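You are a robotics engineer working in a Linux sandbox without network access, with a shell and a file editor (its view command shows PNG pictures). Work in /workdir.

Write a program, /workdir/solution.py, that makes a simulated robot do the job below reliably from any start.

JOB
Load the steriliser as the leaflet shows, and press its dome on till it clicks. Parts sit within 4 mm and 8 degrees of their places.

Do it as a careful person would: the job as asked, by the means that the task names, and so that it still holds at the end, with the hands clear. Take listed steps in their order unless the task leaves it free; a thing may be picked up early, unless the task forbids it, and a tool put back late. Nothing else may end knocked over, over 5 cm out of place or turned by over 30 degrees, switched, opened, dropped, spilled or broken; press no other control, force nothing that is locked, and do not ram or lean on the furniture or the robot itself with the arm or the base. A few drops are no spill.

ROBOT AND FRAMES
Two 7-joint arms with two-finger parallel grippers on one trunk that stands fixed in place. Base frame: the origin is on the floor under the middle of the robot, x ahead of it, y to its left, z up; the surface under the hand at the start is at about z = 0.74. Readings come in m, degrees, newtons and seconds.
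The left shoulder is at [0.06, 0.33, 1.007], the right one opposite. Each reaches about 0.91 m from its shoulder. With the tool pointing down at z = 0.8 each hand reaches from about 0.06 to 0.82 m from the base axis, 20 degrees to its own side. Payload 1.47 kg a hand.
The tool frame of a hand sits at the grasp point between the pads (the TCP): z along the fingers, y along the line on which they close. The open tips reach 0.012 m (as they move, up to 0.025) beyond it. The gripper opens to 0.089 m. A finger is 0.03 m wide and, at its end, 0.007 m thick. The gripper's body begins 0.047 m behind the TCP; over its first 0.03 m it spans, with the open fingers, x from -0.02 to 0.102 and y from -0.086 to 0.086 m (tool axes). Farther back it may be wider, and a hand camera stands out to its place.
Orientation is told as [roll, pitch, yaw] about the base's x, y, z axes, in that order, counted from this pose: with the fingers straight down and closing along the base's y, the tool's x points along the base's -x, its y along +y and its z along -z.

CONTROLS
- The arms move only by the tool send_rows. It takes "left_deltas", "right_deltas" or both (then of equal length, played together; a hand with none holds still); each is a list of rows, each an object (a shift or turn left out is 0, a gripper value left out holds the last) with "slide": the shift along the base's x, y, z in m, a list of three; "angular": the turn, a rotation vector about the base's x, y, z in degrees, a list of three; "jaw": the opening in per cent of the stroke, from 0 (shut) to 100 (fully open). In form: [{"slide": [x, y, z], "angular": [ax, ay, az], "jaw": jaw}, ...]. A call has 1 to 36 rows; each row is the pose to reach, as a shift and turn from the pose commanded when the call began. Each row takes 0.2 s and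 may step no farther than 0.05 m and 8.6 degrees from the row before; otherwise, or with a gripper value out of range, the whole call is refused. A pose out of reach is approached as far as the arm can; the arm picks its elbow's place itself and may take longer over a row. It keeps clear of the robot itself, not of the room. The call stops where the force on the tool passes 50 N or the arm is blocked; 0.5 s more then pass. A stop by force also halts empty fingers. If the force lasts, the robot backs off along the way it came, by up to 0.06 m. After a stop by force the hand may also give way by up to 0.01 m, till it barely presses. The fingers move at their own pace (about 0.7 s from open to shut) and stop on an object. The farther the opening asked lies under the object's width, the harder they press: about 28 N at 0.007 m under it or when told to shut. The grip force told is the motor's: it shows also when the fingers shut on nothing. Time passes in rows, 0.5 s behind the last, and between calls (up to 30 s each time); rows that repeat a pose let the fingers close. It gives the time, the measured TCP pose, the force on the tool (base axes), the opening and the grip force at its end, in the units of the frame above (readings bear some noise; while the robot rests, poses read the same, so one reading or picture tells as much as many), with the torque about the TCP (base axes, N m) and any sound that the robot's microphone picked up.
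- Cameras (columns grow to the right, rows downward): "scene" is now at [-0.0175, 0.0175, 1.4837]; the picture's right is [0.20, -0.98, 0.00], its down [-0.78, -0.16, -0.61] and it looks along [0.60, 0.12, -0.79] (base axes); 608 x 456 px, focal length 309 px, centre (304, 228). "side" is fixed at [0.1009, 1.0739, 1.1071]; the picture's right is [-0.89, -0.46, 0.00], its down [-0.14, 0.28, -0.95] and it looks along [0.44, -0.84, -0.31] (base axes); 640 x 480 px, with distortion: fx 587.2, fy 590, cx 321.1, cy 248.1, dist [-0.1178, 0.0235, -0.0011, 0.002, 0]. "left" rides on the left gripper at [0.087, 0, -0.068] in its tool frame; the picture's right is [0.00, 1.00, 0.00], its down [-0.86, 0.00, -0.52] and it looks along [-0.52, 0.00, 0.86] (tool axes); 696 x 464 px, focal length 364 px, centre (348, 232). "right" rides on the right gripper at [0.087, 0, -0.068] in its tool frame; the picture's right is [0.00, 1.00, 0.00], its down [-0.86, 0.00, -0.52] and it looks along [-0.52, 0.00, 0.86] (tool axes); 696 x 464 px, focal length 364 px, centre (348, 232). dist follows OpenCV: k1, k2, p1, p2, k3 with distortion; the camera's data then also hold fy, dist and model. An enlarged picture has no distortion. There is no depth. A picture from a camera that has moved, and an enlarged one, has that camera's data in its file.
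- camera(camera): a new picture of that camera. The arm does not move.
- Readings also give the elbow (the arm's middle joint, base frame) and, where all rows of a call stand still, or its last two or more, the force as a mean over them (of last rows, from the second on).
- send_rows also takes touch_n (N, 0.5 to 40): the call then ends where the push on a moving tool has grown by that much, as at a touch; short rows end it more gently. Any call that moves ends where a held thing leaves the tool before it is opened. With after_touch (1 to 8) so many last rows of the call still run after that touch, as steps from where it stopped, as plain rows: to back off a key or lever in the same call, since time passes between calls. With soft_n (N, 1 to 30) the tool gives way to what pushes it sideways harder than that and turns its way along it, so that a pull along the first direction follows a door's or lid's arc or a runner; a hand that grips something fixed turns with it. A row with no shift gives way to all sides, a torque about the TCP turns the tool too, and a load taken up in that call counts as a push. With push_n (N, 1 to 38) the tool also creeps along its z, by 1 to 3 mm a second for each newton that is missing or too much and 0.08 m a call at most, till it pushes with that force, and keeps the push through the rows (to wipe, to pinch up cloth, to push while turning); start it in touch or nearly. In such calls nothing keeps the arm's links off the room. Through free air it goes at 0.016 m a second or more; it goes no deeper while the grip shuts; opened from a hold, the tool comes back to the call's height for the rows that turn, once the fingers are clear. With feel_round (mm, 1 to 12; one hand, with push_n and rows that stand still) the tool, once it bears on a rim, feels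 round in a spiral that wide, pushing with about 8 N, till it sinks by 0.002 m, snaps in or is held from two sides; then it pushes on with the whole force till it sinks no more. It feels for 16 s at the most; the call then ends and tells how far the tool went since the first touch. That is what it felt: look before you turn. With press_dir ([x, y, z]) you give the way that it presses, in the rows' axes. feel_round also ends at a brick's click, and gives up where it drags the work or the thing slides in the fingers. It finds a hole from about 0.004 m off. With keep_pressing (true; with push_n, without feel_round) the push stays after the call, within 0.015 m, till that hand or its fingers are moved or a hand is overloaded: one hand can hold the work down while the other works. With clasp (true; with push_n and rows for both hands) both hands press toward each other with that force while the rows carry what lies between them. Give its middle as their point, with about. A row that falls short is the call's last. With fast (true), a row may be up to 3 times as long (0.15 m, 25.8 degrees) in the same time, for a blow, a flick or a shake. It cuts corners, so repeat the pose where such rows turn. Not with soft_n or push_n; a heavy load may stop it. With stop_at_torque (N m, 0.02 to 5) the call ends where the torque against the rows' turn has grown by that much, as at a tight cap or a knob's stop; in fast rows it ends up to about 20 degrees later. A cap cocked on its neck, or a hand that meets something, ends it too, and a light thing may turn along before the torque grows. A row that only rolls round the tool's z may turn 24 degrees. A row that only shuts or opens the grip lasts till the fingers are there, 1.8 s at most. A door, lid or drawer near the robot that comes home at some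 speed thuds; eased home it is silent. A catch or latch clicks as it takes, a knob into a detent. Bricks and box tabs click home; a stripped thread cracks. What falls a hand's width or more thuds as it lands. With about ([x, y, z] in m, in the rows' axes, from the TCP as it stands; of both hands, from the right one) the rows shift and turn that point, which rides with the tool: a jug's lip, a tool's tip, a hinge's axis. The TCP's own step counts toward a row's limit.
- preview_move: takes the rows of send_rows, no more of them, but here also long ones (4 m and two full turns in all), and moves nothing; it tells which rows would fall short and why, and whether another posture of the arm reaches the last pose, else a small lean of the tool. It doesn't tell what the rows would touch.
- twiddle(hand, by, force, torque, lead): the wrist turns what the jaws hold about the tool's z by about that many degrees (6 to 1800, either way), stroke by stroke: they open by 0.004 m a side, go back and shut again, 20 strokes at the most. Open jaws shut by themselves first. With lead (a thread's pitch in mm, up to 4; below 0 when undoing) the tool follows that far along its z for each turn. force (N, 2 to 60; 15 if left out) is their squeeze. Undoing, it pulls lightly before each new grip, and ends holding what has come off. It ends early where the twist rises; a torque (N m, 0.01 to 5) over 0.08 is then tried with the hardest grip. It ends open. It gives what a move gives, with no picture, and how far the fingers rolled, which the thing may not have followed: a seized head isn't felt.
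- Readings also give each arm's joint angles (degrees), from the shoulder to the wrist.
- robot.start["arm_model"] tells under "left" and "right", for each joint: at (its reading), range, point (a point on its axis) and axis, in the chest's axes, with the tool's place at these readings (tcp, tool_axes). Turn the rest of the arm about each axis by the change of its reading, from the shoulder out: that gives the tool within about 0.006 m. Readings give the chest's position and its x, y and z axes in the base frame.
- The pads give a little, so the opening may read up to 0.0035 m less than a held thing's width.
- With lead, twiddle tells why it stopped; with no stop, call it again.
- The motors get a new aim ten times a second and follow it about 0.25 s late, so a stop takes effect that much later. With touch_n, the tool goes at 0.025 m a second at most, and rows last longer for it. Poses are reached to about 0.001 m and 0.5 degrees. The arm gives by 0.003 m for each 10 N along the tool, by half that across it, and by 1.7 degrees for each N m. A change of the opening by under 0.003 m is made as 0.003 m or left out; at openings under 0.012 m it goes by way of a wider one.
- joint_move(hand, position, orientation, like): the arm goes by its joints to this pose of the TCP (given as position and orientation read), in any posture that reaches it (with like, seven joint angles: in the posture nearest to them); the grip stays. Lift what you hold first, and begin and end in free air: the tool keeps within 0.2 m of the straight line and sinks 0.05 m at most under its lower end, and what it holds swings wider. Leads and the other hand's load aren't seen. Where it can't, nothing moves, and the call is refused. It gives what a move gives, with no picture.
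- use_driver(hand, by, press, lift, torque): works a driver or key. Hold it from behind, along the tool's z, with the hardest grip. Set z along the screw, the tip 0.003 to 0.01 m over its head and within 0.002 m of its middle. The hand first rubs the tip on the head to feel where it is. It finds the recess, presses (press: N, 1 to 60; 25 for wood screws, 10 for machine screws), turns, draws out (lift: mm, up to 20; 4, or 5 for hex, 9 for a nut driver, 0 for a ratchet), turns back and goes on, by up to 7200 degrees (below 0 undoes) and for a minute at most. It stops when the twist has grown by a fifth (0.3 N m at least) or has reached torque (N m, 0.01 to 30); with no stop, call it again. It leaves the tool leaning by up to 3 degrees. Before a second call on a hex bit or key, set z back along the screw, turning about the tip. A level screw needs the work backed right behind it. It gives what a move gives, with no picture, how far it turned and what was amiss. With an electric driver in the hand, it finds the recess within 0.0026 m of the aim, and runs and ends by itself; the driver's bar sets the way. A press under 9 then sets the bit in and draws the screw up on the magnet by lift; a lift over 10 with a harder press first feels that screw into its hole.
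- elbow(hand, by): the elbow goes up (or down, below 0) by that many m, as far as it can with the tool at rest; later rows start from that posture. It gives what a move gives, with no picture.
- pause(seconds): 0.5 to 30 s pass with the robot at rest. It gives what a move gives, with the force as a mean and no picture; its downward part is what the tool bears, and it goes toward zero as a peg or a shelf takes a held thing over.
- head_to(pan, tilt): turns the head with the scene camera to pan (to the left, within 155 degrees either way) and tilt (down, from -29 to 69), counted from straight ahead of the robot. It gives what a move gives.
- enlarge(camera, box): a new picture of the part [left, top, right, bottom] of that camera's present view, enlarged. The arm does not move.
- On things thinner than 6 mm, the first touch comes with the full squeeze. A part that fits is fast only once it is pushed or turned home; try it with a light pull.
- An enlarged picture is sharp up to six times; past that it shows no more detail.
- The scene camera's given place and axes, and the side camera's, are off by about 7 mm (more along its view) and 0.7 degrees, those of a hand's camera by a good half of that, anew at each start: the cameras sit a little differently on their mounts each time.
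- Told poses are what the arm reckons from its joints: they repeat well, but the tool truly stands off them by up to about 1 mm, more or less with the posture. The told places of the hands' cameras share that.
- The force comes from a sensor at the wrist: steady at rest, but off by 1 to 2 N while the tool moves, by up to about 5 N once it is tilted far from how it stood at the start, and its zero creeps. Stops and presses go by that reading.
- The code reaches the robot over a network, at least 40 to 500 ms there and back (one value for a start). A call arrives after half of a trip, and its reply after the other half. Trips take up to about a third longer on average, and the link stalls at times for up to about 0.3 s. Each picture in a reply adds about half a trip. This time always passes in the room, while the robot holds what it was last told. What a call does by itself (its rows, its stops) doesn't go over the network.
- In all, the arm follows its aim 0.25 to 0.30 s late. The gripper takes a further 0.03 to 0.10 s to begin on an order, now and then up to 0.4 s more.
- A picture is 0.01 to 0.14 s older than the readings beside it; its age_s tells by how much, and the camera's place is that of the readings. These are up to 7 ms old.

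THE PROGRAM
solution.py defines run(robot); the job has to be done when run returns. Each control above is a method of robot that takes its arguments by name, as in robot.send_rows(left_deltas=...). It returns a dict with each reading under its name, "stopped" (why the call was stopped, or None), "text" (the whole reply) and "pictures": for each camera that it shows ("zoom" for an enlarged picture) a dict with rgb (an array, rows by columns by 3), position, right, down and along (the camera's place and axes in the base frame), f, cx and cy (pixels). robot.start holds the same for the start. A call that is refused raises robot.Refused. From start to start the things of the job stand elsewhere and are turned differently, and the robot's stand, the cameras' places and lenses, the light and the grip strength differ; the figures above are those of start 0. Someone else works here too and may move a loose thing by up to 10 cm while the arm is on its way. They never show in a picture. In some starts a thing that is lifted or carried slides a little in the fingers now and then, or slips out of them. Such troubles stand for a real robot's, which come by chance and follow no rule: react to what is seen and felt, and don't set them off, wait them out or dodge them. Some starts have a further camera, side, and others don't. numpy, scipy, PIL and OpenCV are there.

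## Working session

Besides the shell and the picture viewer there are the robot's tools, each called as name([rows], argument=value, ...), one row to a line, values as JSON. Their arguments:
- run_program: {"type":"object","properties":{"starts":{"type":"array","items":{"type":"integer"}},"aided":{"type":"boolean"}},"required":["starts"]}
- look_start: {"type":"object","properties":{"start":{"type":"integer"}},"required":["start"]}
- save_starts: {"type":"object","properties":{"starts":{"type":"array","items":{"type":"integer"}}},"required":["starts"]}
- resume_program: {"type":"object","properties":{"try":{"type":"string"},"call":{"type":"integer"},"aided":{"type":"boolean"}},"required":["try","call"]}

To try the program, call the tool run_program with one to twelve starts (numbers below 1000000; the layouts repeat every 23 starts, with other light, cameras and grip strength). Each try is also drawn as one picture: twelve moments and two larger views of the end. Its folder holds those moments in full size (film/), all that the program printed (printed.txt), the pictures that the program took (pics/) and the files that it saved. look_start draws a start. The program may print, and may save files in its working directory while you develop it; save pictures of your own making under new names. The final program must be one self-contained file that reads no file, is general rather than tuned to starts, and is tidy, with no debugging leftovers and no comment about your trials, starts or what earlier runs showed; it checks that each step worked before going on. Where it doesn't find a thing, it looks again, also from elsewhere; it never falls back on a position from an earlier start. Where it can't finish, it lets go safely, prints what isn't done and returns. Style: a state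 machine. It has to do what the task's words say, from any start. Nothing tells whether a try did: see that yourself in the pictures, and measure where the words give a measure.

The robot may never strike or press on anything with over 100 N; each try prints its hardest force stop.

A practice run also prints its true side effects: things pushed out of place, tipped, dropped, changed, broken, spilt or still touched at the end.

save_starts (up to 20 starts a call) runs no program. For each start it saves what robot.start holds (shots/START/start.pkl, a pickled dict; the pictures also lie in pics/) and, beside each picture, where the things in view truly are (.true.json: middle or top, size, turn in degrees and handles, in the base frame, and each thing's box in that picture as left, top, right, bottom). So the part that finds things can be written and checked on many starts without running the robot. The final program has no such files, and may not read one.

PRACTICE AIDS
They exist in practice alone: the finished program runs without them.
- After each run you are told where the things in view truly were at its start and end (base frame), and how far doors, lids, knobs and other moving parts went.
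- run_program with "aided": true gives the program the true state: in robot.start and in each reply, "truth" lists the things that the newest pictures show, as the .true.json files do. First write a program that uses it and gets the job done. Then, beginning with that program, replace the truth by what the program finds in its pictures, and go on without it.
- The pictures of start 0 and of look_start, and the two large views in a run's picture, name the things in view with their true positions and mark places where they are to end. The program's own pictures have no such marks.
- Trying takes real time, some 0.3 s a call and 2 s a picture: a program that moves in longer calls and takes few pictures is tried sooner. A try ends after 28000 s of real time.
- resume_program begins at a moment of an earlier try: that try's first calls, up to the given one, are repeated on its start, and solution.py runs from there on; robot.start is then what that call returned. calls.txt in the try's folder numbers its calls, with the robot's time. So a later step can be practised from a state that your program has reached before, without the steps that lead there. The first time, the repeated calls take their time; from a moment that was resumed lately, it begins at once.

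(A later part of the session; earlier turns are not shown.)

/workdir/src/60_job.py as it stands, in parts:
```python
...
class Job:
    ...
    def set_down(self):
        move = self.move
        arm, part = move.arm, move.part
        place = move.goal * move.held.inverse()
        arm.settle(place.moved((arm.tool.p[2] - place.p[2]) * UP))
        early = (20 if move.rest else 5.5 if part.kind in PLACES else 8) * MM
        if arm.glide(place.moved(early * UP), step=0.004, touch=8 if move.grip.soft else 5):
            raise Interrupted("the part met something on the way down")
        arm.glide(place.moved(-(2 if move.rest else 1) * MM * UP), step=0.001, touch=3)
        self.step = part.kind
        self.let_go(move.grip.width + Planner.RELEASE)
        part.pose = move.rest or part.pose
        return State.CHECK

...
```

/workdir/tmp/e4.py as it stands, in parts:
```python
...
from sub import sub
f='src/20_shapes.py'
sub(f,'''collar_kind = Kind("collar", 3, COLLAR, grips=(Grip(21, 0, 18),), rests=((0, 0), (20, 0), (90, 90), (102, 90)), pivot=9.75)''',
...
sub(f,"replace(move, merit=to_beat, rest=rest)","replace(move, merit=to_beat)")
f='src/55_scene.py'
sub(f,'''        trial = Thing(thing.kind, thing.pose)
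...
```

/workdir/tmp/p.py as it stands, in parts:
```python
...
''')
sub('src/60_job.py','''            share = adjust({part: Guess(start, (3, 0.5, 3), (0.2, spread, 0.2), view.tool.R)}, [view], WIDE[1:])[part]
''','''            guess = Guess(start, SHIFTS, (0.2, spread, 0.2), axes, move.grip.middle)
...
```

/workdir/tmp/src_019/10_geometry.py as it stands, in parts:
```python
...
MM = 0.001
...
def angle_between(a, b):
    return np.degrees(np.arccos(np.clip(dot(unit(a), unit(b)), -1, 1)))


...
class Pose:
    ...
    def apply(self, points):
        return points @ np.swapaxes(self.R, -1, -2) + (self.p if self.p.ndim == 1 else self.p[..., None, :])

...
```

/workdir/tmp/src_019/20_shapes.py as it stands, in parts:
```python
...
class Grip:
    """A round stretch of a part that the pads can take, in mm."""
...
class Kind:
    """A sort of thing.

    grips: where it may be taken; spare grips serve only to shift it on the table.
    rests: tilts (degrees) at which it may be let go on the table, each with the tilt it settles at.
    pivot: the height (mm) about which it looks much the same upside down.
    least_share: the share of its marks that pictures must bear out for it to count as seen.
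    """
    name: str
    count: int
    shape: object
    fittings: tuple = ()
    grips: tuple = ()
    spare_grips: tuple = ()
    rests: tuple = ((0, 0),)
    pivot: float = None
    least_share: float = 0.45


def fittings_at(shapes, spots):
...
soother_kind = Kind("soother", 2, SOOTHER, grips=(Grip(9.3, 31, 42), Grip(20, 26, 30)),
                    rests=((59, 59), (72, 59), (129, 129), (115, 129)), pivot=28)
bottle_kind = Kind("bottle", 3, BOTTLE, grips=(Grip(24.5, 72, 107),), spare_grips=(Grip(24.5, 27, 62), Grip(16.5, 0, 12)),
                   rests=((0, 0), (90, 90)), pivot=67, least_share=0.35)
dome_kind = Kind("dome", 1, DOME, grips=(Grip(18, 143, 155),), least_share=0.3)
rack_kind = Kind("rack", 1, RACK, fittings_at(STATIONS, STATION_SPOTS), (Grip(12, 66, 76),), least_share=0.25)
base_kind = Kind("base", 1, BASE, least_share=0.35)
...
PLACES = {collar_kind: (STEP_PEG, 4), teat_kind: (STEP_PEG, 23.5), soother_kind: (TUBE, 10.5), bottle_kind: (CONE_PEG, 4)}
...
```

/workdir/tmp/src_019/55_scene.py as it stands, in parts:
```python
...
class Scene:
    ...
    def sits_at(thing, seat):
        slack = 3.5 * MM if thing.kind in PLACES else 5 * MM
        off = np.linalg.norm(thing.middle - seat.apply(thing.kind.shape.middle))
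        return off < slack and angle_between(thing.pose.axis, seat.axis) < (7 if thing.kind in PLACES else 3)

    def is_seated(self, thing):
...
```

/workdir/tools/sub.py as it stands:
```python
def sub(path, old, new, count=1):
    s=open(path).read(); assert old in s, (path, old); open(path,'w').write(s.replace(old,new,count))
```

```bash
cd /workdir && grep -v '^$' runs/021_start42/printed.txt | grep -v "s0\.[0-4]" | cut -c1-260 | awk '/^MOVE|TOUCH|LOST|FOUND|interrupted|TRUTH|INSPECT|rack|RECOVER|SET_|PUT/' | head -120
```

```text
    FOUND [] MISSING ['collar', 'bottle']
    FOUND ['bottle e[1.0 0.3 24.5] T180/0[0.36  0.172 0.821]'] MISSING ['collar']
    FOUND ['collar e[-4.0 4.5 5.7] T0/0[ 0.623 -0.384  0.756]'] MISSING []
    rack e[-0.3 -1.7 0.1] T0/0 y0.7; base e[0.6 -0.6 -0.1] T0/0; dome e[0.7 -2.2 -0.1] T0/0; collar e[1.2 -1.1 -0.6] T0/0; collar e[1.3 -1.0 -0.3] T0/0; soother e[0.7 -0.9 0.5] T0/0; teat e[0.9 -1.4 0.2] T0/0; teat e[0.2 -1.8 0.1] T0/0; teat e[1.1 -1.5 0.3] T0
MOVE #41 t91 left rack at [0.595 0.29  0.779] T0 -> [0.608 0.039 0.758] T0 merit -7.2 r12 open 37 att [-11.   0.  -0.] cpu4.4
    TRUTH#45 bottle is at [0.359, 0.172, 0.796] T0
    fit#45 rack e[-0.8 -1.8 -0.3] T0/0 y0.6 moved[-0.5 -0.1 -0.4] 0.1deg s0.91
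grasp interrupted: the fingers did not close on the part
RECOVER #50 t115
    LOST rack e[-0.8 -1.8 -0.3] T0/0 y0.6 [0.594 0.29  0.779]
    TRUTH#56 rack is at [0.686, 0.29, 0.779] T0
    FOUND ['rack e[-1.2 -0.5 0.7] T0/0 y-0.2[0.685 0.29  0.78 ]'] MISSING []
MOVE #60 t128 left rack at [0.685 0.29  0.78 ] T0 -> [0.608 0.039 0.758] T0 merit -7.2 r12 open 37 att [-5.  0. -0.] cpu2.8
    fit#63 rack e[-1.0 -1.0 -0.3] T0/0 y-0.3 moved[0.3 -0.6 -1.0] 0.1deg s0.91
    held#70 rack e[-1.4 -1.8 0.1] T0/0 y-0.2 moved[0.0 -1.2 0.2] 0.1deg s0.84 n1
    held#74 rack e[-1.8 -1.6 0.2] T0/0 y-0.2 moved[0.2 0.2 -0.3] 0.2deg s0.78 n1
      #76 send_ l n9 p[0.6073, 0.0404, 0.8345] w0.0232 g22.0 F[-1.3, -0.3, -1.2] TOUCH M[0.04, 0.01, 0.04]
MOVE #79 t158 left rack at [0.607 0.039 0.804] T0 -> [0.608 0.039 0.758] T0 merit -7.2 r12 open 37 att [-35.   0.  -0.] cpu4.2
    TRUTH#82 rack is at [0.608, 0.04, 0.797] T0
    fit#82 rack e[-1.3 -0.9 0.8] T0/0 y0.3 moved[-0.6 -0.3 -6.0] 0.3deg s0.91
INSPECT #82 t165
    rack off1.9 T0
MOVE #89 t175 left collar at [ 0.377 -0.027  0.75 ] T0 -> [0.673 0.017 0.763] T0 merit -8.5 r21 open 55 att [-46.   0.   0.] cpu3.3
    fit#103 rack e[-1.9 -1.5 -0.2] T0/0 y0.2 moved[-0.5 -0.6 -0.7] 0.1deg s0.75
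    fit#112 rack e[-1.7 -1.5 -0.3] T0/0 y0.3 moved[0.1 -0.0 -0.1] 0.1deg s0.90
MOVE #112 t208 left collar at [ 0.433 -0.096  0.749] T0 -> [0.575 0.101 0.762] T0 merit -8.3 r21 open 55 att [-45.  -0.  10.] cpu1.8
    fit#128 rack e[-1.4 -0.7 -0.6] T0/0 y0.3 moved[0.3 0.8 -0.3] 0.3deg s0.88
    fit#137 rack e[-1.4 -0.6 -0.6] T0/0 y0.2 moved[-0.0 0.1 -0.1] 0.1deg s0.86
MOVE #137 t244 right collar at [ 0.628 -0.392  0.747] T5 -> [0.544 0.008 0.761] T0 merit -8.7 r21 open 55 att [243.  -0.   5.] cpu0.6
    fit#154 rack e[1.0 -1.5 0.2] T0/0 y-0.2 moved[2.4 -0.9 0.8] 0.1deg s0.90
      #159 send_ r n7 p[0.5486, 0.0143, 0.7915] w0.0424 g27.7 F[0.3, -0.2, 0.8] TOUCH M[0.02, 0.06, 0.01]
    fit#163 rack e[1.2 -1.3 0.4] T0/0 y-0.2 moved[0.2 0.2 0.2] 0.0deg s0.86
INSPECT #163 t283
    collar off0.8 T0; collar off0.6 T0; collar off1.1 T0; rack off2.0 T0
MOVE #172 t296 left teat at [ 0.393 -0.166  0.759] T0 -> [0.673 0.017 0.782] T0 merit -9.0 r12.7 open 38 att [-64.   0.  -0.] cpu1.9
    fit#191 rack e[-1.8 -1.4 -0.2] T0/0 y0.4 moved[-0.5 -0.4 -0.8] 0.1deg s0.72
    fit#198 rack e[-1.8 -1.7 -0.3] T0/0 y0.4 moved[0.0 0.7 -0.1] 0.0deg s0.96
MOVE #198 t331 left teat at [ 0.382 -0.231  0.759] T0 -> [0.575 0.102 0.781] T0 merit -8.2 r12.7 open 38 att [-59.   0.   0.] cpu1.3
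    fit#216 rack e[-1.8 -1.4 -1.1] T0/0 y0.4 moved[-0.0 0.3 -0.8] 0.0deg s0.86
      #221 send_ l n6 p[0.5728, 0.1046, 0.8107] w0.0248 g10.9 F[0.0, -0.1, 0.6] TOUCH M[0.02, 0.02, 0.01]
    fit#225 rack e[-1.5 -1.4 -1.0] T0/0 y0.3 moved[0.3 -0.0 0.1] 0.0deg s0.85
MOVE #225 t365 right teat at [ 0.457 -0.253  0.759] T0 -> [0.544 0.009 0.781] T0 merit -8.5 r12.7 open 38 att [-41.   0.   0.] cpu0.5
    fit#241 rack e[1.2 -2.3 -0.1] T0/0 y-0.1 moved[2.7 -0.8 0.9] 0.2deg s0.92
      #245 send_ r n7 p[0.5369, 0.0038, 0.8127] w0.0248 g10.3 F[0.5, -0.1, 0.7] TOUCH M[0.02, 0.07, 0.01]
    fit#249 rack e[2.6 -2.3 0.1] T0/0 y-0.1 moved[0.5 -0.0 0.2] 0.1deg s1.00
INSPECT #249 t398
    collar off1.3 T0; collar off1.1 T0; teat off1.2 T0; teat off1.2 T0; teat off1.3 T0; collar off0.6 T0; rack off1.7 T0
MOVE #258 t414 left soother at [0.397 0.043 0.764] T0 -> [0.669 0.071 0.769] T0 merit -9.6 r9.3 open 32 att [-39.   0.  -0.] cpu4.6
    fit#275 rack e[-0.8 -1.9 -0.6] T0/0 y0.4 moved[-0.2 -0.6 -0.9] 0.2deg s0.77
    fit#282 rack e[-0.8 -1.5 -0.5] T0/0 y0.4 moved[0.0 0.3 0.1] 0.1deg s0.86
MOVE #282 t450 left soother at [0.355 0.398 0.763] T0 -> [ 0.637 -0.023  0.768] T0 merit -9.9 r9.3 open 32 att [5. 0. 0.] cpu2.0
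    fit#300 rack e[-1.0 -1.4 -0.4] T0/0 y0.3 moved[-0.2 0.1 0.1] 0.1deg s1.00
    fit#309 rack e[-1.9 -1.2 -0.5] T0/0 y0.5 moved[0.2 0.3 -0.1] 0.0deg s0.90
INSPECT #309 t490
    collar off1.4 T0; collar off1.2 T0; soother off2.0 T0; teat off1.2 T0; teat off1.2 T0; teat off1.3 T0; soother off2.0 T0; collar off0.6 T0; rack off1.7 T0
MOVE #315 t498 left bottle at [0.424 0.244 0.806] T0 -> [0.629 0.106 0.762] T0 merit -5.8 r24.5 open 62 att [-12.   0.   0.] cpu9.2
    LOST bottle e[0.7 -0.4 23.9] T180/0 [0.36  0.172 0.82 ]
    FOUND ['bottle e[-0.8 -0.4 0.2] T0/0[0.358 0.172 0.796]'] MISSING []
MOVE #326 t523 left bottle at [0.521 0.469 0.796] T0 -> [0.629 0.106 0.762] T0 merit -5.8 r24.5 open 62 att [13.  0. -0.] cpu13.3
    fit#338 rack e[-1.7 -1.4 -0.6] T0/0 y0.5 moved[-0.1 -0.1 -0.9] 0.1deg s0.90
    fit#345 rack e[-1.5 -1.3 -0.7] T0/0 y0.4 moved[0.1 0.1 -0.1] 0.1deg s0.91
MOVE #345 t565 right bottle at [0.358 0.172 0.796] T0 -> [ 0.584 -0.027  0.761] T0 merit -5.8 r24.5 open 62 att [58.  0. -0.] cpu9.9
    fit#361 rack e[1.7 -2.2 0.1] T0/0 y-0.1 moved[3.2 -0.9 0.7] 0.1deg s0.89
      #364 send_ r n7 p[0.587, -0.0265, 0.8554] w0.0473 g16.2 F[0.4, 0.1, 0.5] TOUCH M[-0.02, 0.06, 0.01]
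    fit#368 rack e[2.3 -2.1 0.2] T0/0 y0.1 moved[0.6 0.1 0.1] 0.0deg s0.90
INSPECT #368 t608
    collar off1.4 T0; collar off1.2 T0; soother off4.2 T0; teat off3.0 T0; teat off3.4 T0; teat off3.6 T0; soother off2.9 T0; bottle off2.5 T0; collar off0.6 T0; rack off5.0 T0; bottle off2.5 T0
MOVE #377 t622 left rack at [0.61  0.039 0.797] T0 -> [0.605 0.039 0.757] T0 merit -7.4 r12 open 37 att [-65.  -0.  -0.] cpu2.4
    fit#380 rack e[-0.9 -0.6 -0.5] T0/0 y0.6 moved[-3.2 1.5 -0.7] 0.1deg s0.79
MOVE #380 t631 left bottle at [0.424 0.245 0.806] T0 -> [0.541 0.063 0.762] T0 merit -5.8 r24.5 open 62 att [-7.  0. -0.] cpu4.8
    fit#395 rack e[-0.7 -0.8 -0.8] T0/0 y0.5 moved[0.2 -0.1 -0.3] 0.1deg s1.00
    fit#402 rack e[-0.9 -0.9 -1.2] T0/0 y0.6 moved[-0.1 -0.1 -0.4] 0.1deg s0.97
INSPECT #402 t664
    collar off1.4 T1; collar off1.2 T1; soother off2.0 T0; teat off1.1 T0; teat off1.1 T0; teat off1.3 T0; soother off2.1 T0; bottle off1.6 T0; bottle off1.3 T0; collar off0.7 T1; rack off2.4 T0; bottle off1.7 T0
MOVE #408 t673 right dome at [ 0.612 -0.214  0.819] T0 -> [0.605 0.039 0.77 ] T0 merit -7.2 r18 open 49 att [ 9.  0. 10.] cpu2.8
      #428 send_ r n9 p[0.6007, 0.0366, 0.9353] w0.0351 g21.6 F[0.6, -0.6, -1.8] TOUCH M[0.07, 0.09, 0.01]
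MOVE #431 t713 left dome at [0.605 0.038 0.856] T0 -> [0.605 0.039 0.77 ] T0 merit -7.0 r18 open 49 att [-30.   0.  10.] cpu3.0
    TRUTH#437 dome is at [0.607, 0.041, 0.85] T0
      #453 send_ l n9 p[0.6046, 0.0413, 0.9382] w0.0351 g22.8 F[0.5, -0.8, -1.2] TOUCH M[0.08, -0.1, 0.02]
INSPECT #456 t752
    dome off1.9 T0; collar off1.4 T1; collar off1.2 T1; soother off2.0 T0; teat off1.1 T0; teat off1.1 T0; teat off1.3 T0; soother off2.1 T0; bottle off1.6 T0; bottle off1.3 T0; collar off0.7 T1; rack off2.4 T0; bottle off1.7 T0
      #466 send_ l n19 p[0.6058, 0.0394, 0.9541] w0.0 g23.1 F[-0.1, -0.3, 0.6] TOUCH M[0.07, 0.0, 0.03]
INSPECT #478 t785
    dome off1.1 T0; collar off1.4 T1; collar off1.2 T1; soother off2.0 T0; teat off1.1 T0; teat off1.1 T0; teat off1.3 T0; soother off2.1 T0; bottle off1.6 T0; bottle off1.3 T0; collar off0.7 T1; rack off2.4 T0; bottle off1.7 T0
```

```bash
cd /workdir && grep -v '^$' runs/021_start39/printed.txt | awk '/MOVE.*bottle/{p=1} p' | grep -v "s0\.[0-2]" | cut -c1-260 | head -70
```

```text
MOVE #274 t426 left bottle at [0.463 0.535 0.797] T1 -> [0.819 0.097 0.762] T0 merit -8.2 r24.5 open 62 att [-30.   0.  29.] cpu6.7
APPROACH #274 t426
    fit#278 bottle e[-0.0 0.7 0.9] T1/0 moved[-0.1 -0.9 -0.2] 0.1deg s0.63/0.39
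      #281 send_ l n1 p[0.4599, 0.5355, 0.8314] w0.0464 g15.3 F[0.7, 0.0, 2.9] 
    held#283 bottle e[-0.4 0.9 2.3] T2/0 moved[-0.7 1.1 1.6] 0.8deg s0.52 n1
    held#288 bottle e[-0.9 1.0 3.3] T0/2 moved[0.2 0.2 0.8] 0.0deg s0.60 n1
    fit#288 rack e[0.1 0.8 0.1] T0/0 y0.5 moved[0.0 0.3 -0.2] 0.0deg s0.50
      #293 send_ l n7 p[0.8149, 0.0974, 0.8543] w0.0464 g15.9 F[1.3, 0.0, 1.1] TOUCH M[0.04, 0.2, -0.02]
    fit#297 rack e[0.4 1.4 -0.1] T0/0 y0.1 moved[1.3 -0.3 -0.2] 0.0deg s0.83
    fit#297 bottle e[0.7 1.4 4.2] T0/0 moved[2.9 -1.0 -0.1] 0.1deg s0.47/0.42
MOVE #297 t466 left bottle at [0.822 0.096 0.822] T0 -> [0.82  0.097 0.762] T0 merit -8.3 r24.5 open 62 att [-12.   0.  30.] cpu6.2
APPROACH #297 t466
    fit#300 bottle e[0.7 1.2 4.1] T0/0 moved[-0.0 -0.2 -0.1] 0.1deg s0.47/0.42
      #303 send_ l n1 p[0.818, 0.0971, 0.8573] w0.046 g15.7 F[1.2, 0.2, 0.5] 
    held#305 bottle e[-0.1 1.0 4.2] T2/0 moved[-0.9 0.8 -0.0] 1.8deg s0.58 n1
    held#309 bottle e[-0.6 1.1 4.0] T0/2 moved[0.2 -0.0 0.3] 0.1deg s0.58 n1
    fit#309 rack e[0.5 1.3 -0.1] T0/0 y0.1 moved[0.1 -0.1 0.0] 0.0deg s0.50
      #311 send_ l n8 p[0.816, 0.0974, 0.8577] w0.046 g15.6 F[1.3, 0.6, 1.0] TOUCH M[-0.02, 0.24, -0.05]
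    fit#315 rack e[0.5 0.5 -0.1] T0/0 y-0.0 moved[-0.1 0.1 -0.0] 0.0deg s0.81
    fit#315 bottle e[-0.1 0.9 4.7] T0/0 moved[1.9 -1.1 -0.2] 0.1deg s0.48/0.41
MOVE #315 t495 left bottle at [0.822 0.096 0.823] T0 -> [0.82  0.097 0.762] T0 merit -8.2 r24.5 open 62 att [-17.  -0.  30.] cpu6.6
APPROACH #315 t495
    fit#318 bottle e[0.2 1.1 4.5] T0/0 moved[0.3 0.1 -0.1] 0.1deg s0.47/0.41
      #322 send_ l n1 p[0.8186, 0.0972, 0.8571] w0.0464 g16.1 F[1.2, 0.1, 2.4] 
    held#324 bottle e[-0.8 1.1 4.0] T2/1 moved[-0.4 0.8 0.4] 1.6deg s0.59 n1
    held#328 bottle e[-0.3 1.5 4.7] T0/2 moved[0.0 0.2 -0.1] 0.1deg s0.57 n1
    fit#328 rack e[1.0 0.6 -0.0] T0/0 y-0.0 moved[0.6 0.1 0.1] 0.0deg s0.67
      #330 send_ l n7 p[0.8166, 0.0985, 0.8571] w0.0464 g14.9 F[1.4, 0.3, 1.6] TOUCH M[0.04, 0.26, -0.07]
    fit#334 rack e[0.8 0.6 -0.3] T0/0 y-0.0 moved[-0.3 0.1 -0.3] 0.0deg s0.85
    fit#334 bottle e[0.7 1.3 4.8] T0/0 moved[1.0 -1.2 -0.2] 0.1deg s0.46/0.45
MOVE #334 t525 left bottle at [0.822 0.096 0.823] T0 -> [0.82  0.097 0.762] T0 merit -8.3 r24.5 open 62 att [-13.  -0.  30.] cpu6.1
APPROACH #334 t525
    fit#337 bottle e[0.5 1.2 4.5] T0/0 moved[-0.1 -0.2 -0.3] 0.1deg s0.52/0.44
      #339 send_ l n1 p[0.8182, 0.0968, 0.8574] w0.0464 g16.4 F[1.1, 0.4, 0.6] 
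    held#341 bottle e[-0.4 1.0 4.2] T2/0 moved[-0.6 0.6 -0.1] 1.4deg s0.58 n1
    held#345 bottle e[-0.5 1.2 4.4] T0/1 moved[-0.0 0.3 -0.0] 0.1deg s0.58 n1
    fit#345 rack e[0.7 0.3 -0.0] T0/0 y0.0 moved[-0.0 -0.3 0.3] 0.0deg s0.50
      #347 send_ l n7 p[0.8163, 0.0966, 0.8575] w0.0464 g16.1 F[1.5, 0.9, 1.1] TOUCH M[0.02, 0.29, -0.06]
    fit#351 rack e[0.6 0.3 -0.2] T0/0 y-0.4 moved[-0.2 -0.1 -0.1] 0.0deg s0.81
    fit#351 bottle e[0.6 0.2 4.3] T0/0 moved[1.6 -1.2 -0.2] 0.1deg s0.46/0.39
MOVE #351 t552 left bottle at [0.822 0.095 0.822] T0 -> [0.82  0.096 0.762] T0 merit -8.3 r24.5 open 62 att [-11.  -0.  30.] cpu6.0
APPROACH #351 t552
    fit#354 bottle e[0.8 0.4 4.2] T0/0 moved[0.2 0.2 -0.1] 0.1deg s0.49/0.43
      #356 send_ l n1 p[0.818, 0.0961, 0.8569] w0.0464 g17.7 F[1.0, 0.0, 0.3] 
    held#358 bottle e[-0.3 1.1 3.7] T2/0 moved[-0.9 0.6 -0.0] 1.7deg s0.62 n1
    held#362 bottle e[-0.4 0.8 4.3] T0/2 moved[0.1 0.2 0.1] 0.1deg s0.56 n1
    fit#362 rack e[0.8 0.5 0.1] T0/0 y-0.3 moved[0.2 0.2 0.2] 0.0deg s0.67
      #364 send_ l n7 p[0.8163, 0.0968, 0.857] w0.0464 g17.6 F[1.0, 0.4, 0.8] TOUCH M[0.02, 0.25, -0.05]
    fit#368 rack e[-0.0 0.5 -0.1] T0/0 y-0.5 moved[0.2 0.0 -0.2] 0.0deg s0.82
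    fit#368 bottle e[1.0 0.6 4.2] T0/0 moved[1.9 -0.7 -0.2] 0.2deg s0.53/0.45
MOVE #368 t579 left bottle at [0.822 0.096 0.822] T0 -> [0.821 0.096 0.762] T0 merit -8.3 r24.5 open 62 att [-16.   0.  30.] cpu5.9
APPROACH #368 t579
    fit#371 bottle e[1.1 0.8 4.1] T1/0 moved[0.1 0.3 -0.1] 0.1deg s0.54/0.44
      #374 send_ l n1 p[0.818, 0.097, 0.8566] w0.0468 g16.3 F[1.1, -0.1, 0.8] 
    held#376 bottle e[-0.6 0.5 4.7] T2/0 moved[-1.1 0.8 1.0] 1.6deg s0.61 n1
    held#380 bottle e[-0.1 0.8 3.7] T0/2 moved[0.0 0.0 -1.1] 0.1deg s0.61 n1
    fit#380 rack e[-0.2 0.5 -0.2] T0/0 y-0.5 moved[-0.2 -0.0 -0.0] 0.0deg s0.50
      #382 send_ l n7 p[0.8161, 0.0963, 0.8566] w0.0468 g16.2 F[0.6, 1.0, 1.2] TOUCH M[0.06, 0.19, -0.05]
    fit#386 rack e[0.1 1.2 -0.0] T0/0 y-0.0 moved[0.3 0.7 0.2] 0.0deg s0.81
    fit#386 bottle e[0.1 0.4 4.0] T0/0 moved[1.7 -0.6 -0.1] 0.2deg s0.47/0.41
MOVE #386 t607 left bottle at [0.822 0.095 0.822] T0 -> [0.821 0.096 0.762] T0 merit -8.3 r24.5 open 62 att [-11.   0.  30.] cpu6.2
APPROACH #386 t607
    fit#389 bottle e[0.2 0.6 3.9] T0/0 moved[0.1 0.2 -0.1] 0.1deg s0.47/0.43
      #391 send_ l n1 p[0.8183, 0.0966, 0.8561] w0.0468 g15.7 F[0.8, 0.0, 0.6] 
    held#393 bottle e[-0.7 0.4 3.0] T2/1 moved[-0.9 0.7 -0.8] 1.7deg s0.60 n1
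    held#397 bottle e[-0.6 1.4 2.4] T0/2 moved[-0.1 0.1 -0.7] 0.1deg s0.56 n1
    fit#397 rack e[0.4 1.3 0.2] T0/0 y-0.0 moved[0.3 0.1 0.2] 0.0deg s0.67
      #400 send_ l n7 p[0.8175, 0.0977, 0.8564] w0.0468 g16.5 F[0.9, 0.8, 0.9] TOUCH M[-0.03, 0.32, -0.12]
    fit#404 rack e[0.2 1.3 -0.2] T0/0 y-0.1 moved[-0.2 0.0 -0.4] 0.0deg s0.85
    fit#404 bottle e[0.4 0.3 2.3] T0/0 moved[1.5 -1.1 -0.1] 0.1deg s0.56/0.47
```

```bash
cd /workdir && grep -v '^$' runs/021_start29/printed.txt | awk '/MOVE.*soother/{p=1} p' | grep -v "s0\.[0-2]" | cut -c1-230 | grep -v "held#\|rack e" | head -60
```

```text
MOVE #215 t361 left soother at [0.4   0.192 0.763] T0 -> [0.713 0.181 0.769] T0 merit -9.7 r9.3 open 32 att [-23.   0.  -0.] cpu4.3
APPROACH #215 t361
    fit#219 soother e[-0.2 0.2 0.2] T0/0 moved[-0.3 -0.3 0.1] 0.0deg s0.90/0.66
      #222 send_ l n1 p[0.3972, 0.1923, 0.7996] w0.0183 g28.0 F[0.3, -0.6, 0.1] 
    fit#236 soother e[-0.2 -0.5 2.1] T1/0 moved[-0.6 -0.1 -0.4] 0.0deg s0.94/0.66
MOVE #236 t397 left soother at [0.492 0.235 0.773] T0 -> [0.62  0.214 0.769] T0 merit -9.2 r9.3 open 32 att [-11.   0.  -0.] cpu2.0
APPROACH #236 t397
    fit#240 soother e[-0.4 0.2 1.0] T0/0 moved[-0.5 -0.4 -0.5] 0.0deg s0.92/0.64
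    LOST bottle e[-0.0 0.1 0.3] T0/0 [0.409 0.291 0.796]
SEARCH #240 t404
    TRUTH#244 bottle is at [0.409, 0.291, 0.796] T0
    LOST bottle e[3.3 -12.1 0.2] T89/90 [0.604 0.49  0.764]
    FOUND ['bottle e[-0.1 0.5 -0.2] T0/0[0.409 0.292 0.796]', 'bottle e[0.1 0.8 -0.4] T90/90[0.601 0.503 0.764]'] MISSING []
MOVE #248 t416 left soother at [0.492 0.234 0.773] T0 -> [0.62  0.214 0.769] T0 merit -9.2 r9.3 open 32 att [-11.   0.   0.] cpu1.8
APPROACH #248 t416
    fit#251 soother e[-0.4 0.1 0.8] T0/0 moved[0.0 -0.1 -0.2] 0.0deg s0.91/0.67
      #254 send_ l n1 p[0.491, 0.2342, 0.8093] w0.018 g28.2 F[0.4, -0.6, 0.5] 
    fit#268 soother e[-0.2 -0.4 1.5] T0/0 moved[0.2 0.0 -0.4] 0.0deg s0.93/0.67
INSPECT #268 t447
    rack off1.1 T0; collar off0.6 T0; soother off1.6 T0; collar off0.9 T0; collar off0.4 T0; teat off1.1 T0; soother off1.8 T0; teat off1.1 T0; teat off1.1 T0
MOVE #274 t457 left bottle at [0.607 0.54  0.796] T0 -> [0.715 0.127 0.762] T0 merit -6.2 r24.5 open 62 att [21.  0. 10.] cpu8.4
APPROACH #274 t457
    LOST bottle e[1.6 -12.4 -0.1] T0/0 [0.607 0.54  0.796]
SEARCH #277 t471
    FOUND ['bottle e[0.2 -0.6 0.0] T0/0[0.605 0.551 0.796]'] MISSING []
MOVE #285 t483 left bottle at [0.605 0.551 0.796] T0 -> [0.715 0.127 0.762] T0 merit -6.2 r24.5 open 62 att [24. -0. 10.] cpu7.8
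APPROACH #285 t483
    fit#288 bottle e[0.5 -0.7 0.2] T0/0 moved[0.3 -0.1 0.2] 0.1deg s0.78/0.70
      #290 send_ l n1 p[0.6026, 0.5497, 0.8323] w0.0468 g16.2 F[0.3, -0.8, 0.3] 
    fit#305 bottle e[-0.4 -0.6 -0.2] T0/0 moved[1.1 0.0 -0.2] 0.1deg s0.65/0.59
MOVE #305 t521 left bottle at [0.409 0.292 0.796] T0 -> [0.626 0.085 0.762] T0 merit -5.9 r24.5 open 62 att [-9. -0. -0.] cpu5.1
APPROACH #305 t521
    fit#309 bottle e[-0.4 0.1 -0.0] T0/0 moved[-0.2 -0.4 0.1] 0.1deg s0.70/0.60
      #312 send_ l n1 p[0.4088, 0.2912, 0.8337] w0.0468 g15.9 F[-0.3, -0.7, 3.1] 
    fit#327 bottle e[0.2 0.2 -0.3] T0/0 moved[0.5 -0.5 -0.1] 0.0deg s0.61/0.60
MOVE #327 t560 left bottle at [0.601 0.503 0.764] T90 -> [ 0.444 -0.02   0.764] T90 RELAY merit -10.6 r24.5 open 62 att [12. -0. -0.] cpu2.4
APPROACH #327 t560
    fit#330 bottle e[-0.1 -0.1 -0.9] T89/90 moved[-0.2 -0.9 0.4] 1.6deg s0.81/0.70
      #336 send_ l n1 p[0.6329, 0.5086, 0.781] w0.0453 g14.9 F[0.2, -0.3, 0.4] 
      #344 send_ l n23 p[0.5346, -0.0205, 0.7817] w0.0453 g14.4 F[0.6, -0.5, 0.5] TOUCH M[0.05, 0.05, -0.03]
    fit#348 bottle e[0.1 0.2 0.0] T88/90 moved[1.1 0.2 -0.5] 1.6deg s0.75/0.67
MOVE #348 t594 right bottle at [ 0.501 -0.02   0.764] T88 -> [0.585 0.173 0.762] T0 merit -11.5 r24.5 open 62 att [ -0.  -0. -28.] cpu1.0
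APPROACH #348 t594
    fit#354 bottle e[1.3 0.8 0.2] T89/90 moved[1.2 0.6 0.2] 0.5deg s0.74/0.70
      #359 send_ r n1 p[0.5373, -0.0197, 0.7729] w0.0453 g15.0 F[0.0, -0.3, 0.0] 
    fit#373 bottle e[1.1 0.2 -0.1] T0/0 moved[1.9 -0.5 0.6] 0.0deg s0.84/0.70
INSPECT #373 t634
    rack off1.6 T0; collar off0.6 T0; soother off1.6 T0; collar off0.9 T0; collar off0.5 T0; teat off0.9 T0; soother off1.7 T0; teat off1.1 T0; teat off1.2 T0; bottle off1.2 T0; bottle off1.5 T0; bottle off1.1 T0
MOVE #381 t650 right dome at [ 0.733 -0.177  0.819] T0 -> [0.65 0.15 0.77] T0 merit -8.5 r18 open 49 att [ 0.  0. 30.] cpu2.1
APPROACH #381 t650
    fit#385 dome e[0.4 0.5 0.1] T0/0 moved[0.1 0.2 0.1] 0.0deg s1.00
      #389 send_ r n1 p[0.7263, -0.1761, 0.9011] w0.0357 g27.6 F[-0.4, -0.6, 0.2] 
      #397 send_ r n10 p[0.6443, 0.1453, 0.9343] w0.0353 g26.7 F[0.4, -0.2, -1.1] TOUCH M[-0.01, 0.09, 0.02]
INSPECT #400 t690
    rack off1.6 T0; dome off2.3 T0; collar off0.6 T0; soother off1.6 T0; collar off0.9 T0; collar off0.5 T0; teat off0.9 T0; soother off1.7 T0; teat off1.1 T0; teat off1.2 T0; bottle off1.2 T0; bottle off1.5 T0; bottle off1.1 T0
PRESS #409 t704
      #410 send_ l n1 p[0.6495, 0.2303, 1.0103] w0.0 g20.8 F[0.0, -0.4, 0.2] 
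      #415 send_ l n19 p[0.6504, 0.1503, 0.9544] w0.0 g20.4 F[-0.1, -0.5, 0.8] TOUCH M[0.06, -0.03, -0.01]
      #424 send_ l n3 p[0.6507, 0.1501, 0.9534] w0.0 g21.6 F[-9.1, 2.7, 24.1]  heard: snap
INSPECT #425 t728
```

```bash
cd /workdir && cp -r src tmp/src_021 && python3 - <<'EOF'
import sys; sys.path.insert(0,'tools')
from sub import sub
sub('src/55_scene.py','''        slack = 3.5 * MM if thing.kind in PLACES else 5 * MM
        off = np.linalg.norm(thing.middle - seat.apply(thing.kind.shape.middle))
        return off < slack and angle_between(thing.pose.axis, seat.axis) < (7 if thing.kind in PLACES else 3)
''','''        off, askew = (thing.middle - seat.apply(thing.kind.shape.middle)) / MM, angle_between(thing.pose.axis, seat.axis)
        if thing.kind in PLACES:
            return np.linalg.norm(off) < 3.5 and askew < 7
        # The base's ledges centre the rack and the dome; one that has missed them stands high or askew.
        return np.linalg.norm(off[:2]) < 8 and abs(off[2]) < 4 and askew < 2.5
''')
sub('src/20_shapes.py','''    least_share: the share of its marks that pictures must bear out for it to count as seen.
''','''    least_share: the share of its marks that pictures must bear out for it to count as seen.
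    lead: how far (mm) over its seat it is guided so well that it may be let go.
''')
sub('src/20_shapes.py','''    least_share: float = 0.45
''','''    least_share: float = 0.45
    lead: float = 5.5
''')
sub('src/20_shapes.py','(115, 129)), pivot=28)','(115, 129)), pivot=28, lead=10)')
sub('src/20_shapes.py','pivot=67, least_share=0.35)','pivot=67, least_share=0.35, lead=12)')
sub('src/20_shapes.py','(Grip(18, 143, 155),), least_share=0.3)','(Grip(18, 143, 155),), least_share=0.3, lead=10)')
sub('src/20_shapes.py','(Grip(12, 66, 76),), least_share=0.25)','(Grip(12, 66, 76),), least_share=0.25, lead=9)')
sub('src/60_job.py','early = (20 if move.rest else 5.5 if part.kind in PLACES else 8) * MM','early = (20 if move.rest else part.kind.lead) * MM')
sub('src/60_job.py','part.pose = move.rest or part.pose','part.pose = move.rest or move.goal')
EOF
grep -h "TOUCH" runs/021_start*/printed.txt runs/019_start*/printed.txt | grep "w0.035\|w0.023" | grep " g2" | cut -c1-150 | head -50
```

```text
      #376 send_ r n9 p[0.637, 0.0454, 0.9335] w0.0355 g27.8 F[0.0, 0.0, -1.5] TOUCH M[0.0, -0.03, 0.01]
      #374 send_ r n10 p[0.7507, 0.1832, 0.9311] w0.0354 g25.2 F[-1.1, -0.6, 0.1] TOUCH M[-0.04, 0.01, -0.01]
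      #46 send_ l n10 p[0.6499, 0.1499, 0.8281] w0.0236 g28.0 F[0.0, -0.3, -1.1] TOUCH M[0.05, -0.02, 0.02]
      #397 send_ r n10 p[0.6443, 0.1453, 0.9343] w0.0353 g26.7 F[0.4, -0.2, -1.1] TOUCH M[-0.01, 0.09, 0.02]
      #378 send_ l n10 p[0.6597, 0.2228, 0.9307] w0.0355 g21.9 F[-0.1, -0.5, -0.1] TOUCH M[0.16, -0.01, -0.03]
      #47 send_ l n10 p[0.711, 0.0345, 0.8418] w0.0235 g27.6 F[0.2, -0.3, 0.3] TOUCH M[0.13, 0.02, -0.01]
      #45 send_ l n11 p[0.5885, 0.0048, 0.8355] w0.0231 g21.9 F[2.1, -1.3, -0.4] TOUCH M[-0.05, -0.01, -0.01]
      #67 send_ l n10 p[0.5889, 0.004, 0.8341] w0.0237 g21.5 F[0.8, -0.4, -1.3] TOUCH M[-0.05, -0.02, 0.0]
      #76 send_ l n9 p[0.6073, 0.0404, 0.8345] w0.0232 g22.0 F[-1.3, -0.3, -1.2] TOUCH M[0.04, 0.01, 0.04]
      #428 send_ r n9 p[0.6007, 0.0366, 0.9353] w0.0351 g21.6 F[0.6, -0.6, -1.8] TOUCH M[0.07, 0.09, 0.01]
      #453 send_ l n9 p[0.6046, 0.0413, 0.9382] w0.0351 g22.8 F[0.5, -0.8, -1.2] TOUCH M[0.08, -0.1, 0.02]
      #47 send_ l n10 p[0.7349, 0.0627, 0.8468] w0.0238 g22.3 F[0.8, -0.4, -1.0] TOUCH M[-0.07, 0.03, -0.05]
      #400 send_ r n9 p[0.7376, 0.056, 0.9333] w0.0356 g22.5 F[-0.2, 0.8, -1.3] TOUCH M[0.02, 0.13, -0.01]
      #43 send_ l n6 p[0.606, 0.0402, 0.8289] w0.0237 g27.1 F[-0.2, 0.2, 0.4] TOUCH M[-0.16, -0.07, -0.05]
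      #53 send_ l n6 p[0.7323, 0.0839, 0.8428] w0.0236 g27.2 F[0.2, -1.0, -0.7] TOUCH M[0.0, -0.1, -0.01]
      #70 send_ l n5 p[0.6723, 0.1736, 0.8417] w0.0232 g26.8 F[0.1, -0.2, -0.3] TOUCH M[0.06, -0.1, 0.01]
      #362 send_ r n6 p[0.7318, 0.1061, 0.9318] w0.0352 g22.2 F[-1.3, 3.6, -1.2] TOUCH M[0.1, 0.06, -0.11]
      #45 send_ l n6 p[0.7286, 0.2128, 0.8422] w0.0238 g21.8 F[-0.5, 0.0, 0.4] TOUCH M[-0.04, 0.06, -0.05]
      #43 send_ l n6 p[0.7145, 0.2168, 0.8275] w0.0237 g27.2 F[0.0, 0.1, 0.2] TOUCH M[0.12, -0.05, 0.04]
      #47 send_ l n6 p[0.6666, 0.0883, 0.8419] w0.0238 g27.5 F[-0.2, -0.1, -0.1] TOUCH M[0.07, -0.07, -0.01]
```

```bash
cd /workdir && sed -i 's/least_share=0.25, lead=9)/least_share=0.25, lead=10)/' src/20_shapes.py && cat tools/off.py tools/plan.py | head -120; grep -n "held#.*dome" runs/021_start{42,24,49}/printed.txt | cut -c1-160; ls runs/021_start42/pics | tail -12
```

```text
"""offline access to a try's pictures: V(run,start,call,width)"""
import sys,pickle,glob,time,os,json,re
for _f in sorted(glob.glob('/workdir/src/[0-9]*.py')): exec(compile(open(_f).read(),_f,'exec'))
_M={}
def folder(run,start): return f'/workdir/runs/{run:03d}_start{start}'
def cams(run,start):
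    d=folder(run,start)
    calls=[int(l.split()[0]) for l in open(d+'/calls.txt') if l.split()[-1]=='camera']
    pics=[p for p in sorted(glob.glob(d+'/pics/*.png'),key=lambda p:int(os.path.basename(p).split('_')[0])) if not os.path.basename(p).startswith('000')]
    return dict(zip(calls,pics))
def _pic(p):
    j=json.load(open(p[:-4]+'.json')); j['rgb']=cv2.imread(p)[...,::-1]; return j
_CAM=Pose(CAMERA_SPOT,np.column_stack([[0,1,0],np.cross(CAMERA_VIEW,[0,1,0]),CAMERA_VIEW]))
def _view(p,mount,width):
    j=_pic(p); R=Rotation.from_matrix(np.column_stack([j['right'],j['down'],j['along']])).as_matrix()
    return View(j,mount,Pose(np.array(j['position']),R)*_CAM.inverse(),width)
def mounts(run,start):
    if (run,start) not in _M:
        l=[l for l in open(folder(run,start)+'/printed.txt') if 'mounts' in l][-1]; M={}
        for side,t in zip(('left','right'),re.findall(r"'\[(.*?)\]'",l)):
            m=M[side]=Mount(); _view([p for p in cams(run,start).values() if side in p][0],m,STROKE)
            e=np.array(t.split(),float); m.error=np.r_[e[:3]*MM,e[3:]*DEGREE]
        _M[run,start]=M
    return _M[run,start]
def V(run,start,call,width=None):
    p=cams(run,start)[call]; return _view(p,mounts(run,start)['left' if 'left' in p else 'right'],width or STROKE)
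def draw(view,things=(),reach=None,others=(),gain=85,zoom=1,box=None):
    im=np.clip(view.image*gain,0,255).astype(np.uint8)[...,::-1].copy()
    im=cv2.resize(im,None,fx=zoom,fy=zoom,interpolation=cv2.INTER_CUBIC)
    def dots(pts,c):
        for u,v in (view.project(pts)+.5)*zoom: 
            if abs(u)<1e4 and abs(v)<1e4: cv2.circle(im,(int(u),int(v)),1 if zoom>1 else 0,c,-1)
    for t in things:
        dots(visible_edges(t,view,others)[0],(0,255,255))
        if t.kind is bottle_kind: dots(t.pose.apply(16.5*MM*heading(np.arange(0,6.3,.3))),(255,255,0))
        if reach:
            m=edge_marks(t,view,reach*MM,others); dots(m.points+m.normals*m.gaps[:,None],(0,0,255))
    return im if box is None else im[int(box[1]*zoom):int(box[3]*zoom),int(box[0]*zoom):int(box[2]*zoom)]
def around(view,point,half,**k):
    u,v=view.project(np.array(point)); u=np.clip(u,half,view.width-half); v=np.clip(v,half,view.height-half)
    return draw(view,box=(int(u-half),int(v-half),int(u-half)+2*half,int(v-half)+2*half),**k)
def sheet(ims,cols,out='/workdir/tmp/m.png'):
    h=max(i.shape[0] for i in ims); w=max(i.shape[1] for i in ims); M=np.zeros(((len(ims)+cols-1)//cols*h,cols*w,3),np.uint8)
    for k,i in enumerate(ims): M[k//cols*h:k//cols*h+i.shape[0],k%cols*w:k%cols*w+i.shape[1]]=i
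    cv2.imwrite(out,M)
def at(kind,middle,axis=UP):
    p=Pose.along(np.array(middle,float),unit(np.array(axis,float))); return Thing(kind,p.moved(-p.R@kind.shape.middle))
"""offline planning helpers"""
import sys; sys.path.insert(0,"/workdir/tools")
exec(open('/workdir/tools/off.py').read())
import tools_truth,resource
class Fake:
    start={f'{h}_{k}':v for h in('left','right') for k,v in {'orientation':[0,0,0],'position':[.4,0,1],'joint angles':[0]*7,'grip_width':.0887,'gripper_force':0,'wrist_force':[0,0,0],'wrist_torque':[0,0,0]}.items()}|{'text':''}
    Refused=Exception
KN={'bottle collar':collar_kind,'latex teat':teat_kind,'steriliser base':base_kind,'peg rack':rack_kind,'steriliser dome':dome_kind,'soother':soother_kind,'upturned bottle':bottle_kind,'draining board':board_kind,'leaflet':leaflet_kind}
job=Job(Fake())
def layout(s):
    sc=job.scene; sc.things=[]; sc.lost=[]
    for x in tools_truth.load(s):
        k=KN.get(x['name']); c=np.array(x['centre']); y=np.radians(x['yaw'])
        if k is board_kind: sc.things.append(Thing(k,Pose.flat(c[0],c[1],TABLE,y+np.pi/2)))
        elif k is leaflet_kind: sc.things.append(Thing(k,Pose.flat(0,0,TABLE,y+np.pi/2))); t=sc.things[-1]; t.pose=t.pose.moved((c-t.middle)*[1,1,0])
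        elif k is rack_kind: sc.things.append(Thing(k,Pose.flat(c[0],c[1],TABLE,y)))
        elif k:
            tl=np.radians(x['tilt']); sc.things.append(at(k,c,np.sin(tl)*heading(y-np.pi/2)+np.cos(tl)*UP))
    sc.note_table(); job.step=None; job.move=None; return sc
def seat_all(sc,upto,but=(),yaw=None):
    for k in STEPS[:STEPS.index(upto)+1]:
        for t,seat in zip([t for t in sc.all_of(k) if t not in but],sc.seats(k)):
            t.pose=Pose.flat(*seat.p,np.radians(yaw) if yaw is not None else bearing(t.pose.R[:,0])-.35) if k is rack_kind else seat
def describe(m):
    return f"{m.arm.side[0]} {m.part.kind.name} T{m.part.pose.tilt:.0f}->T{m.goal.tilt:.0f}{' R'+str(m.goal.p[:2].round(2)) if m.rest else ''} m{m.merit:.0f} r{m.grip.radius}/{m.grip.low}"
def chain(n=5,verbose=True):
    out=[]; kind=job.scene.undone()[0]
    for _ in range(n):
        job.step=None; t0=time.time()
        if not job.scene.undone() or job.scene.undone()[0] is not kind: break
        st=job.plan()
        if st is State.UNBLOCK:
            job.blockages=1; st=job.unblock(); out.append('U'); job.scene.things+=job.scene.lost; job.scene.lost=[]
        if st is not State.APPROACH: out.append(f'FAIL({time.time()-t0:.0f}s)'); break
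        m=job.move; out.append(describe(m)+f' ({time.time()-t0:.0f}s)'); m.part.pose=m.rest or m.goal
    return out
def records(run,start):
    f=open(folder(run,start)+'/dump.pkl','rb')
    while True:
        try: yield pickle.load(f)
        except EOFError: return
_KIND={k.name:k for k in KINDS}
def things_of(ts): return [Thing(_KIND[n],Pose(p,R)) for n,p,R in ts]
def scene_at(run,start,n):
    r=[r for r in records(run,start) if r['state']=='plan' and r['n']<=n][-1]; sc=job.scene
    sc.things,sc.lost,sc.table=things_of(r['things']),things_of(r['lost']),r['table']; job.step=None; job.move=None; return sc
runs/021_start42/printed.txt:168:    held#421 dome e[-0.6 -2.3 -0.5] T0/0 moved[-0.1 -0.7 -0.3] 0.0deg s0.97 n1
runs/021_start42/printed.txt:169:    held#425 dome e[1.1 -2.2 0.3] T0/0 moved[-0.0 -0.2 0.2] 0.0deg s0.75 n1
runs/021_start42/printed.txt:176:    held#444 dome e[0.3 -2.7 1.9] T0/0 moved[-0.8 -0.9 -2.0] 0.0deg s0.45 n1
runs/021_start42/printed.txt:177:    held#448 dome e[-0.6 -2.8 1.1] T0/1 moved[-0.5 -0.3 -0.6] 0.0deg s0.65 n1
runs/021_start24/printed.txt:148:    held#367 dome e[0.5 -0.3 -0.5] T0/0 moved[0.0 -0.3 0.3] 0.0deg s0.94 n1
runs/021_start24/printed.txt:149:    held#371 dome e[0.8 -0.1 -0.5] T0/0 moved[-0.5 -0.4 -0.4] 0.0deg s0.98 n1
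runs/021_start49/printed.txt:149:    held#392 dome e[-0.2 0.5 -0.1] T0/0 moved[0.5 -0.8 -0.6] 0.0deg s0.96 n1
runs/021_start49/printed.txt:150:    held#396 dome e[-0.9 0.6 -0.3] T0/0 moved[-0.1 -0.4 0.2] 0.0deg s0.70 n1
503_left.json
503_left.png
506_left.json
506_left.png
508_left.json
508_left.png
527_left.json
527_left.png
529_left.json
529_left.png
531_left.json
531_left.png
```

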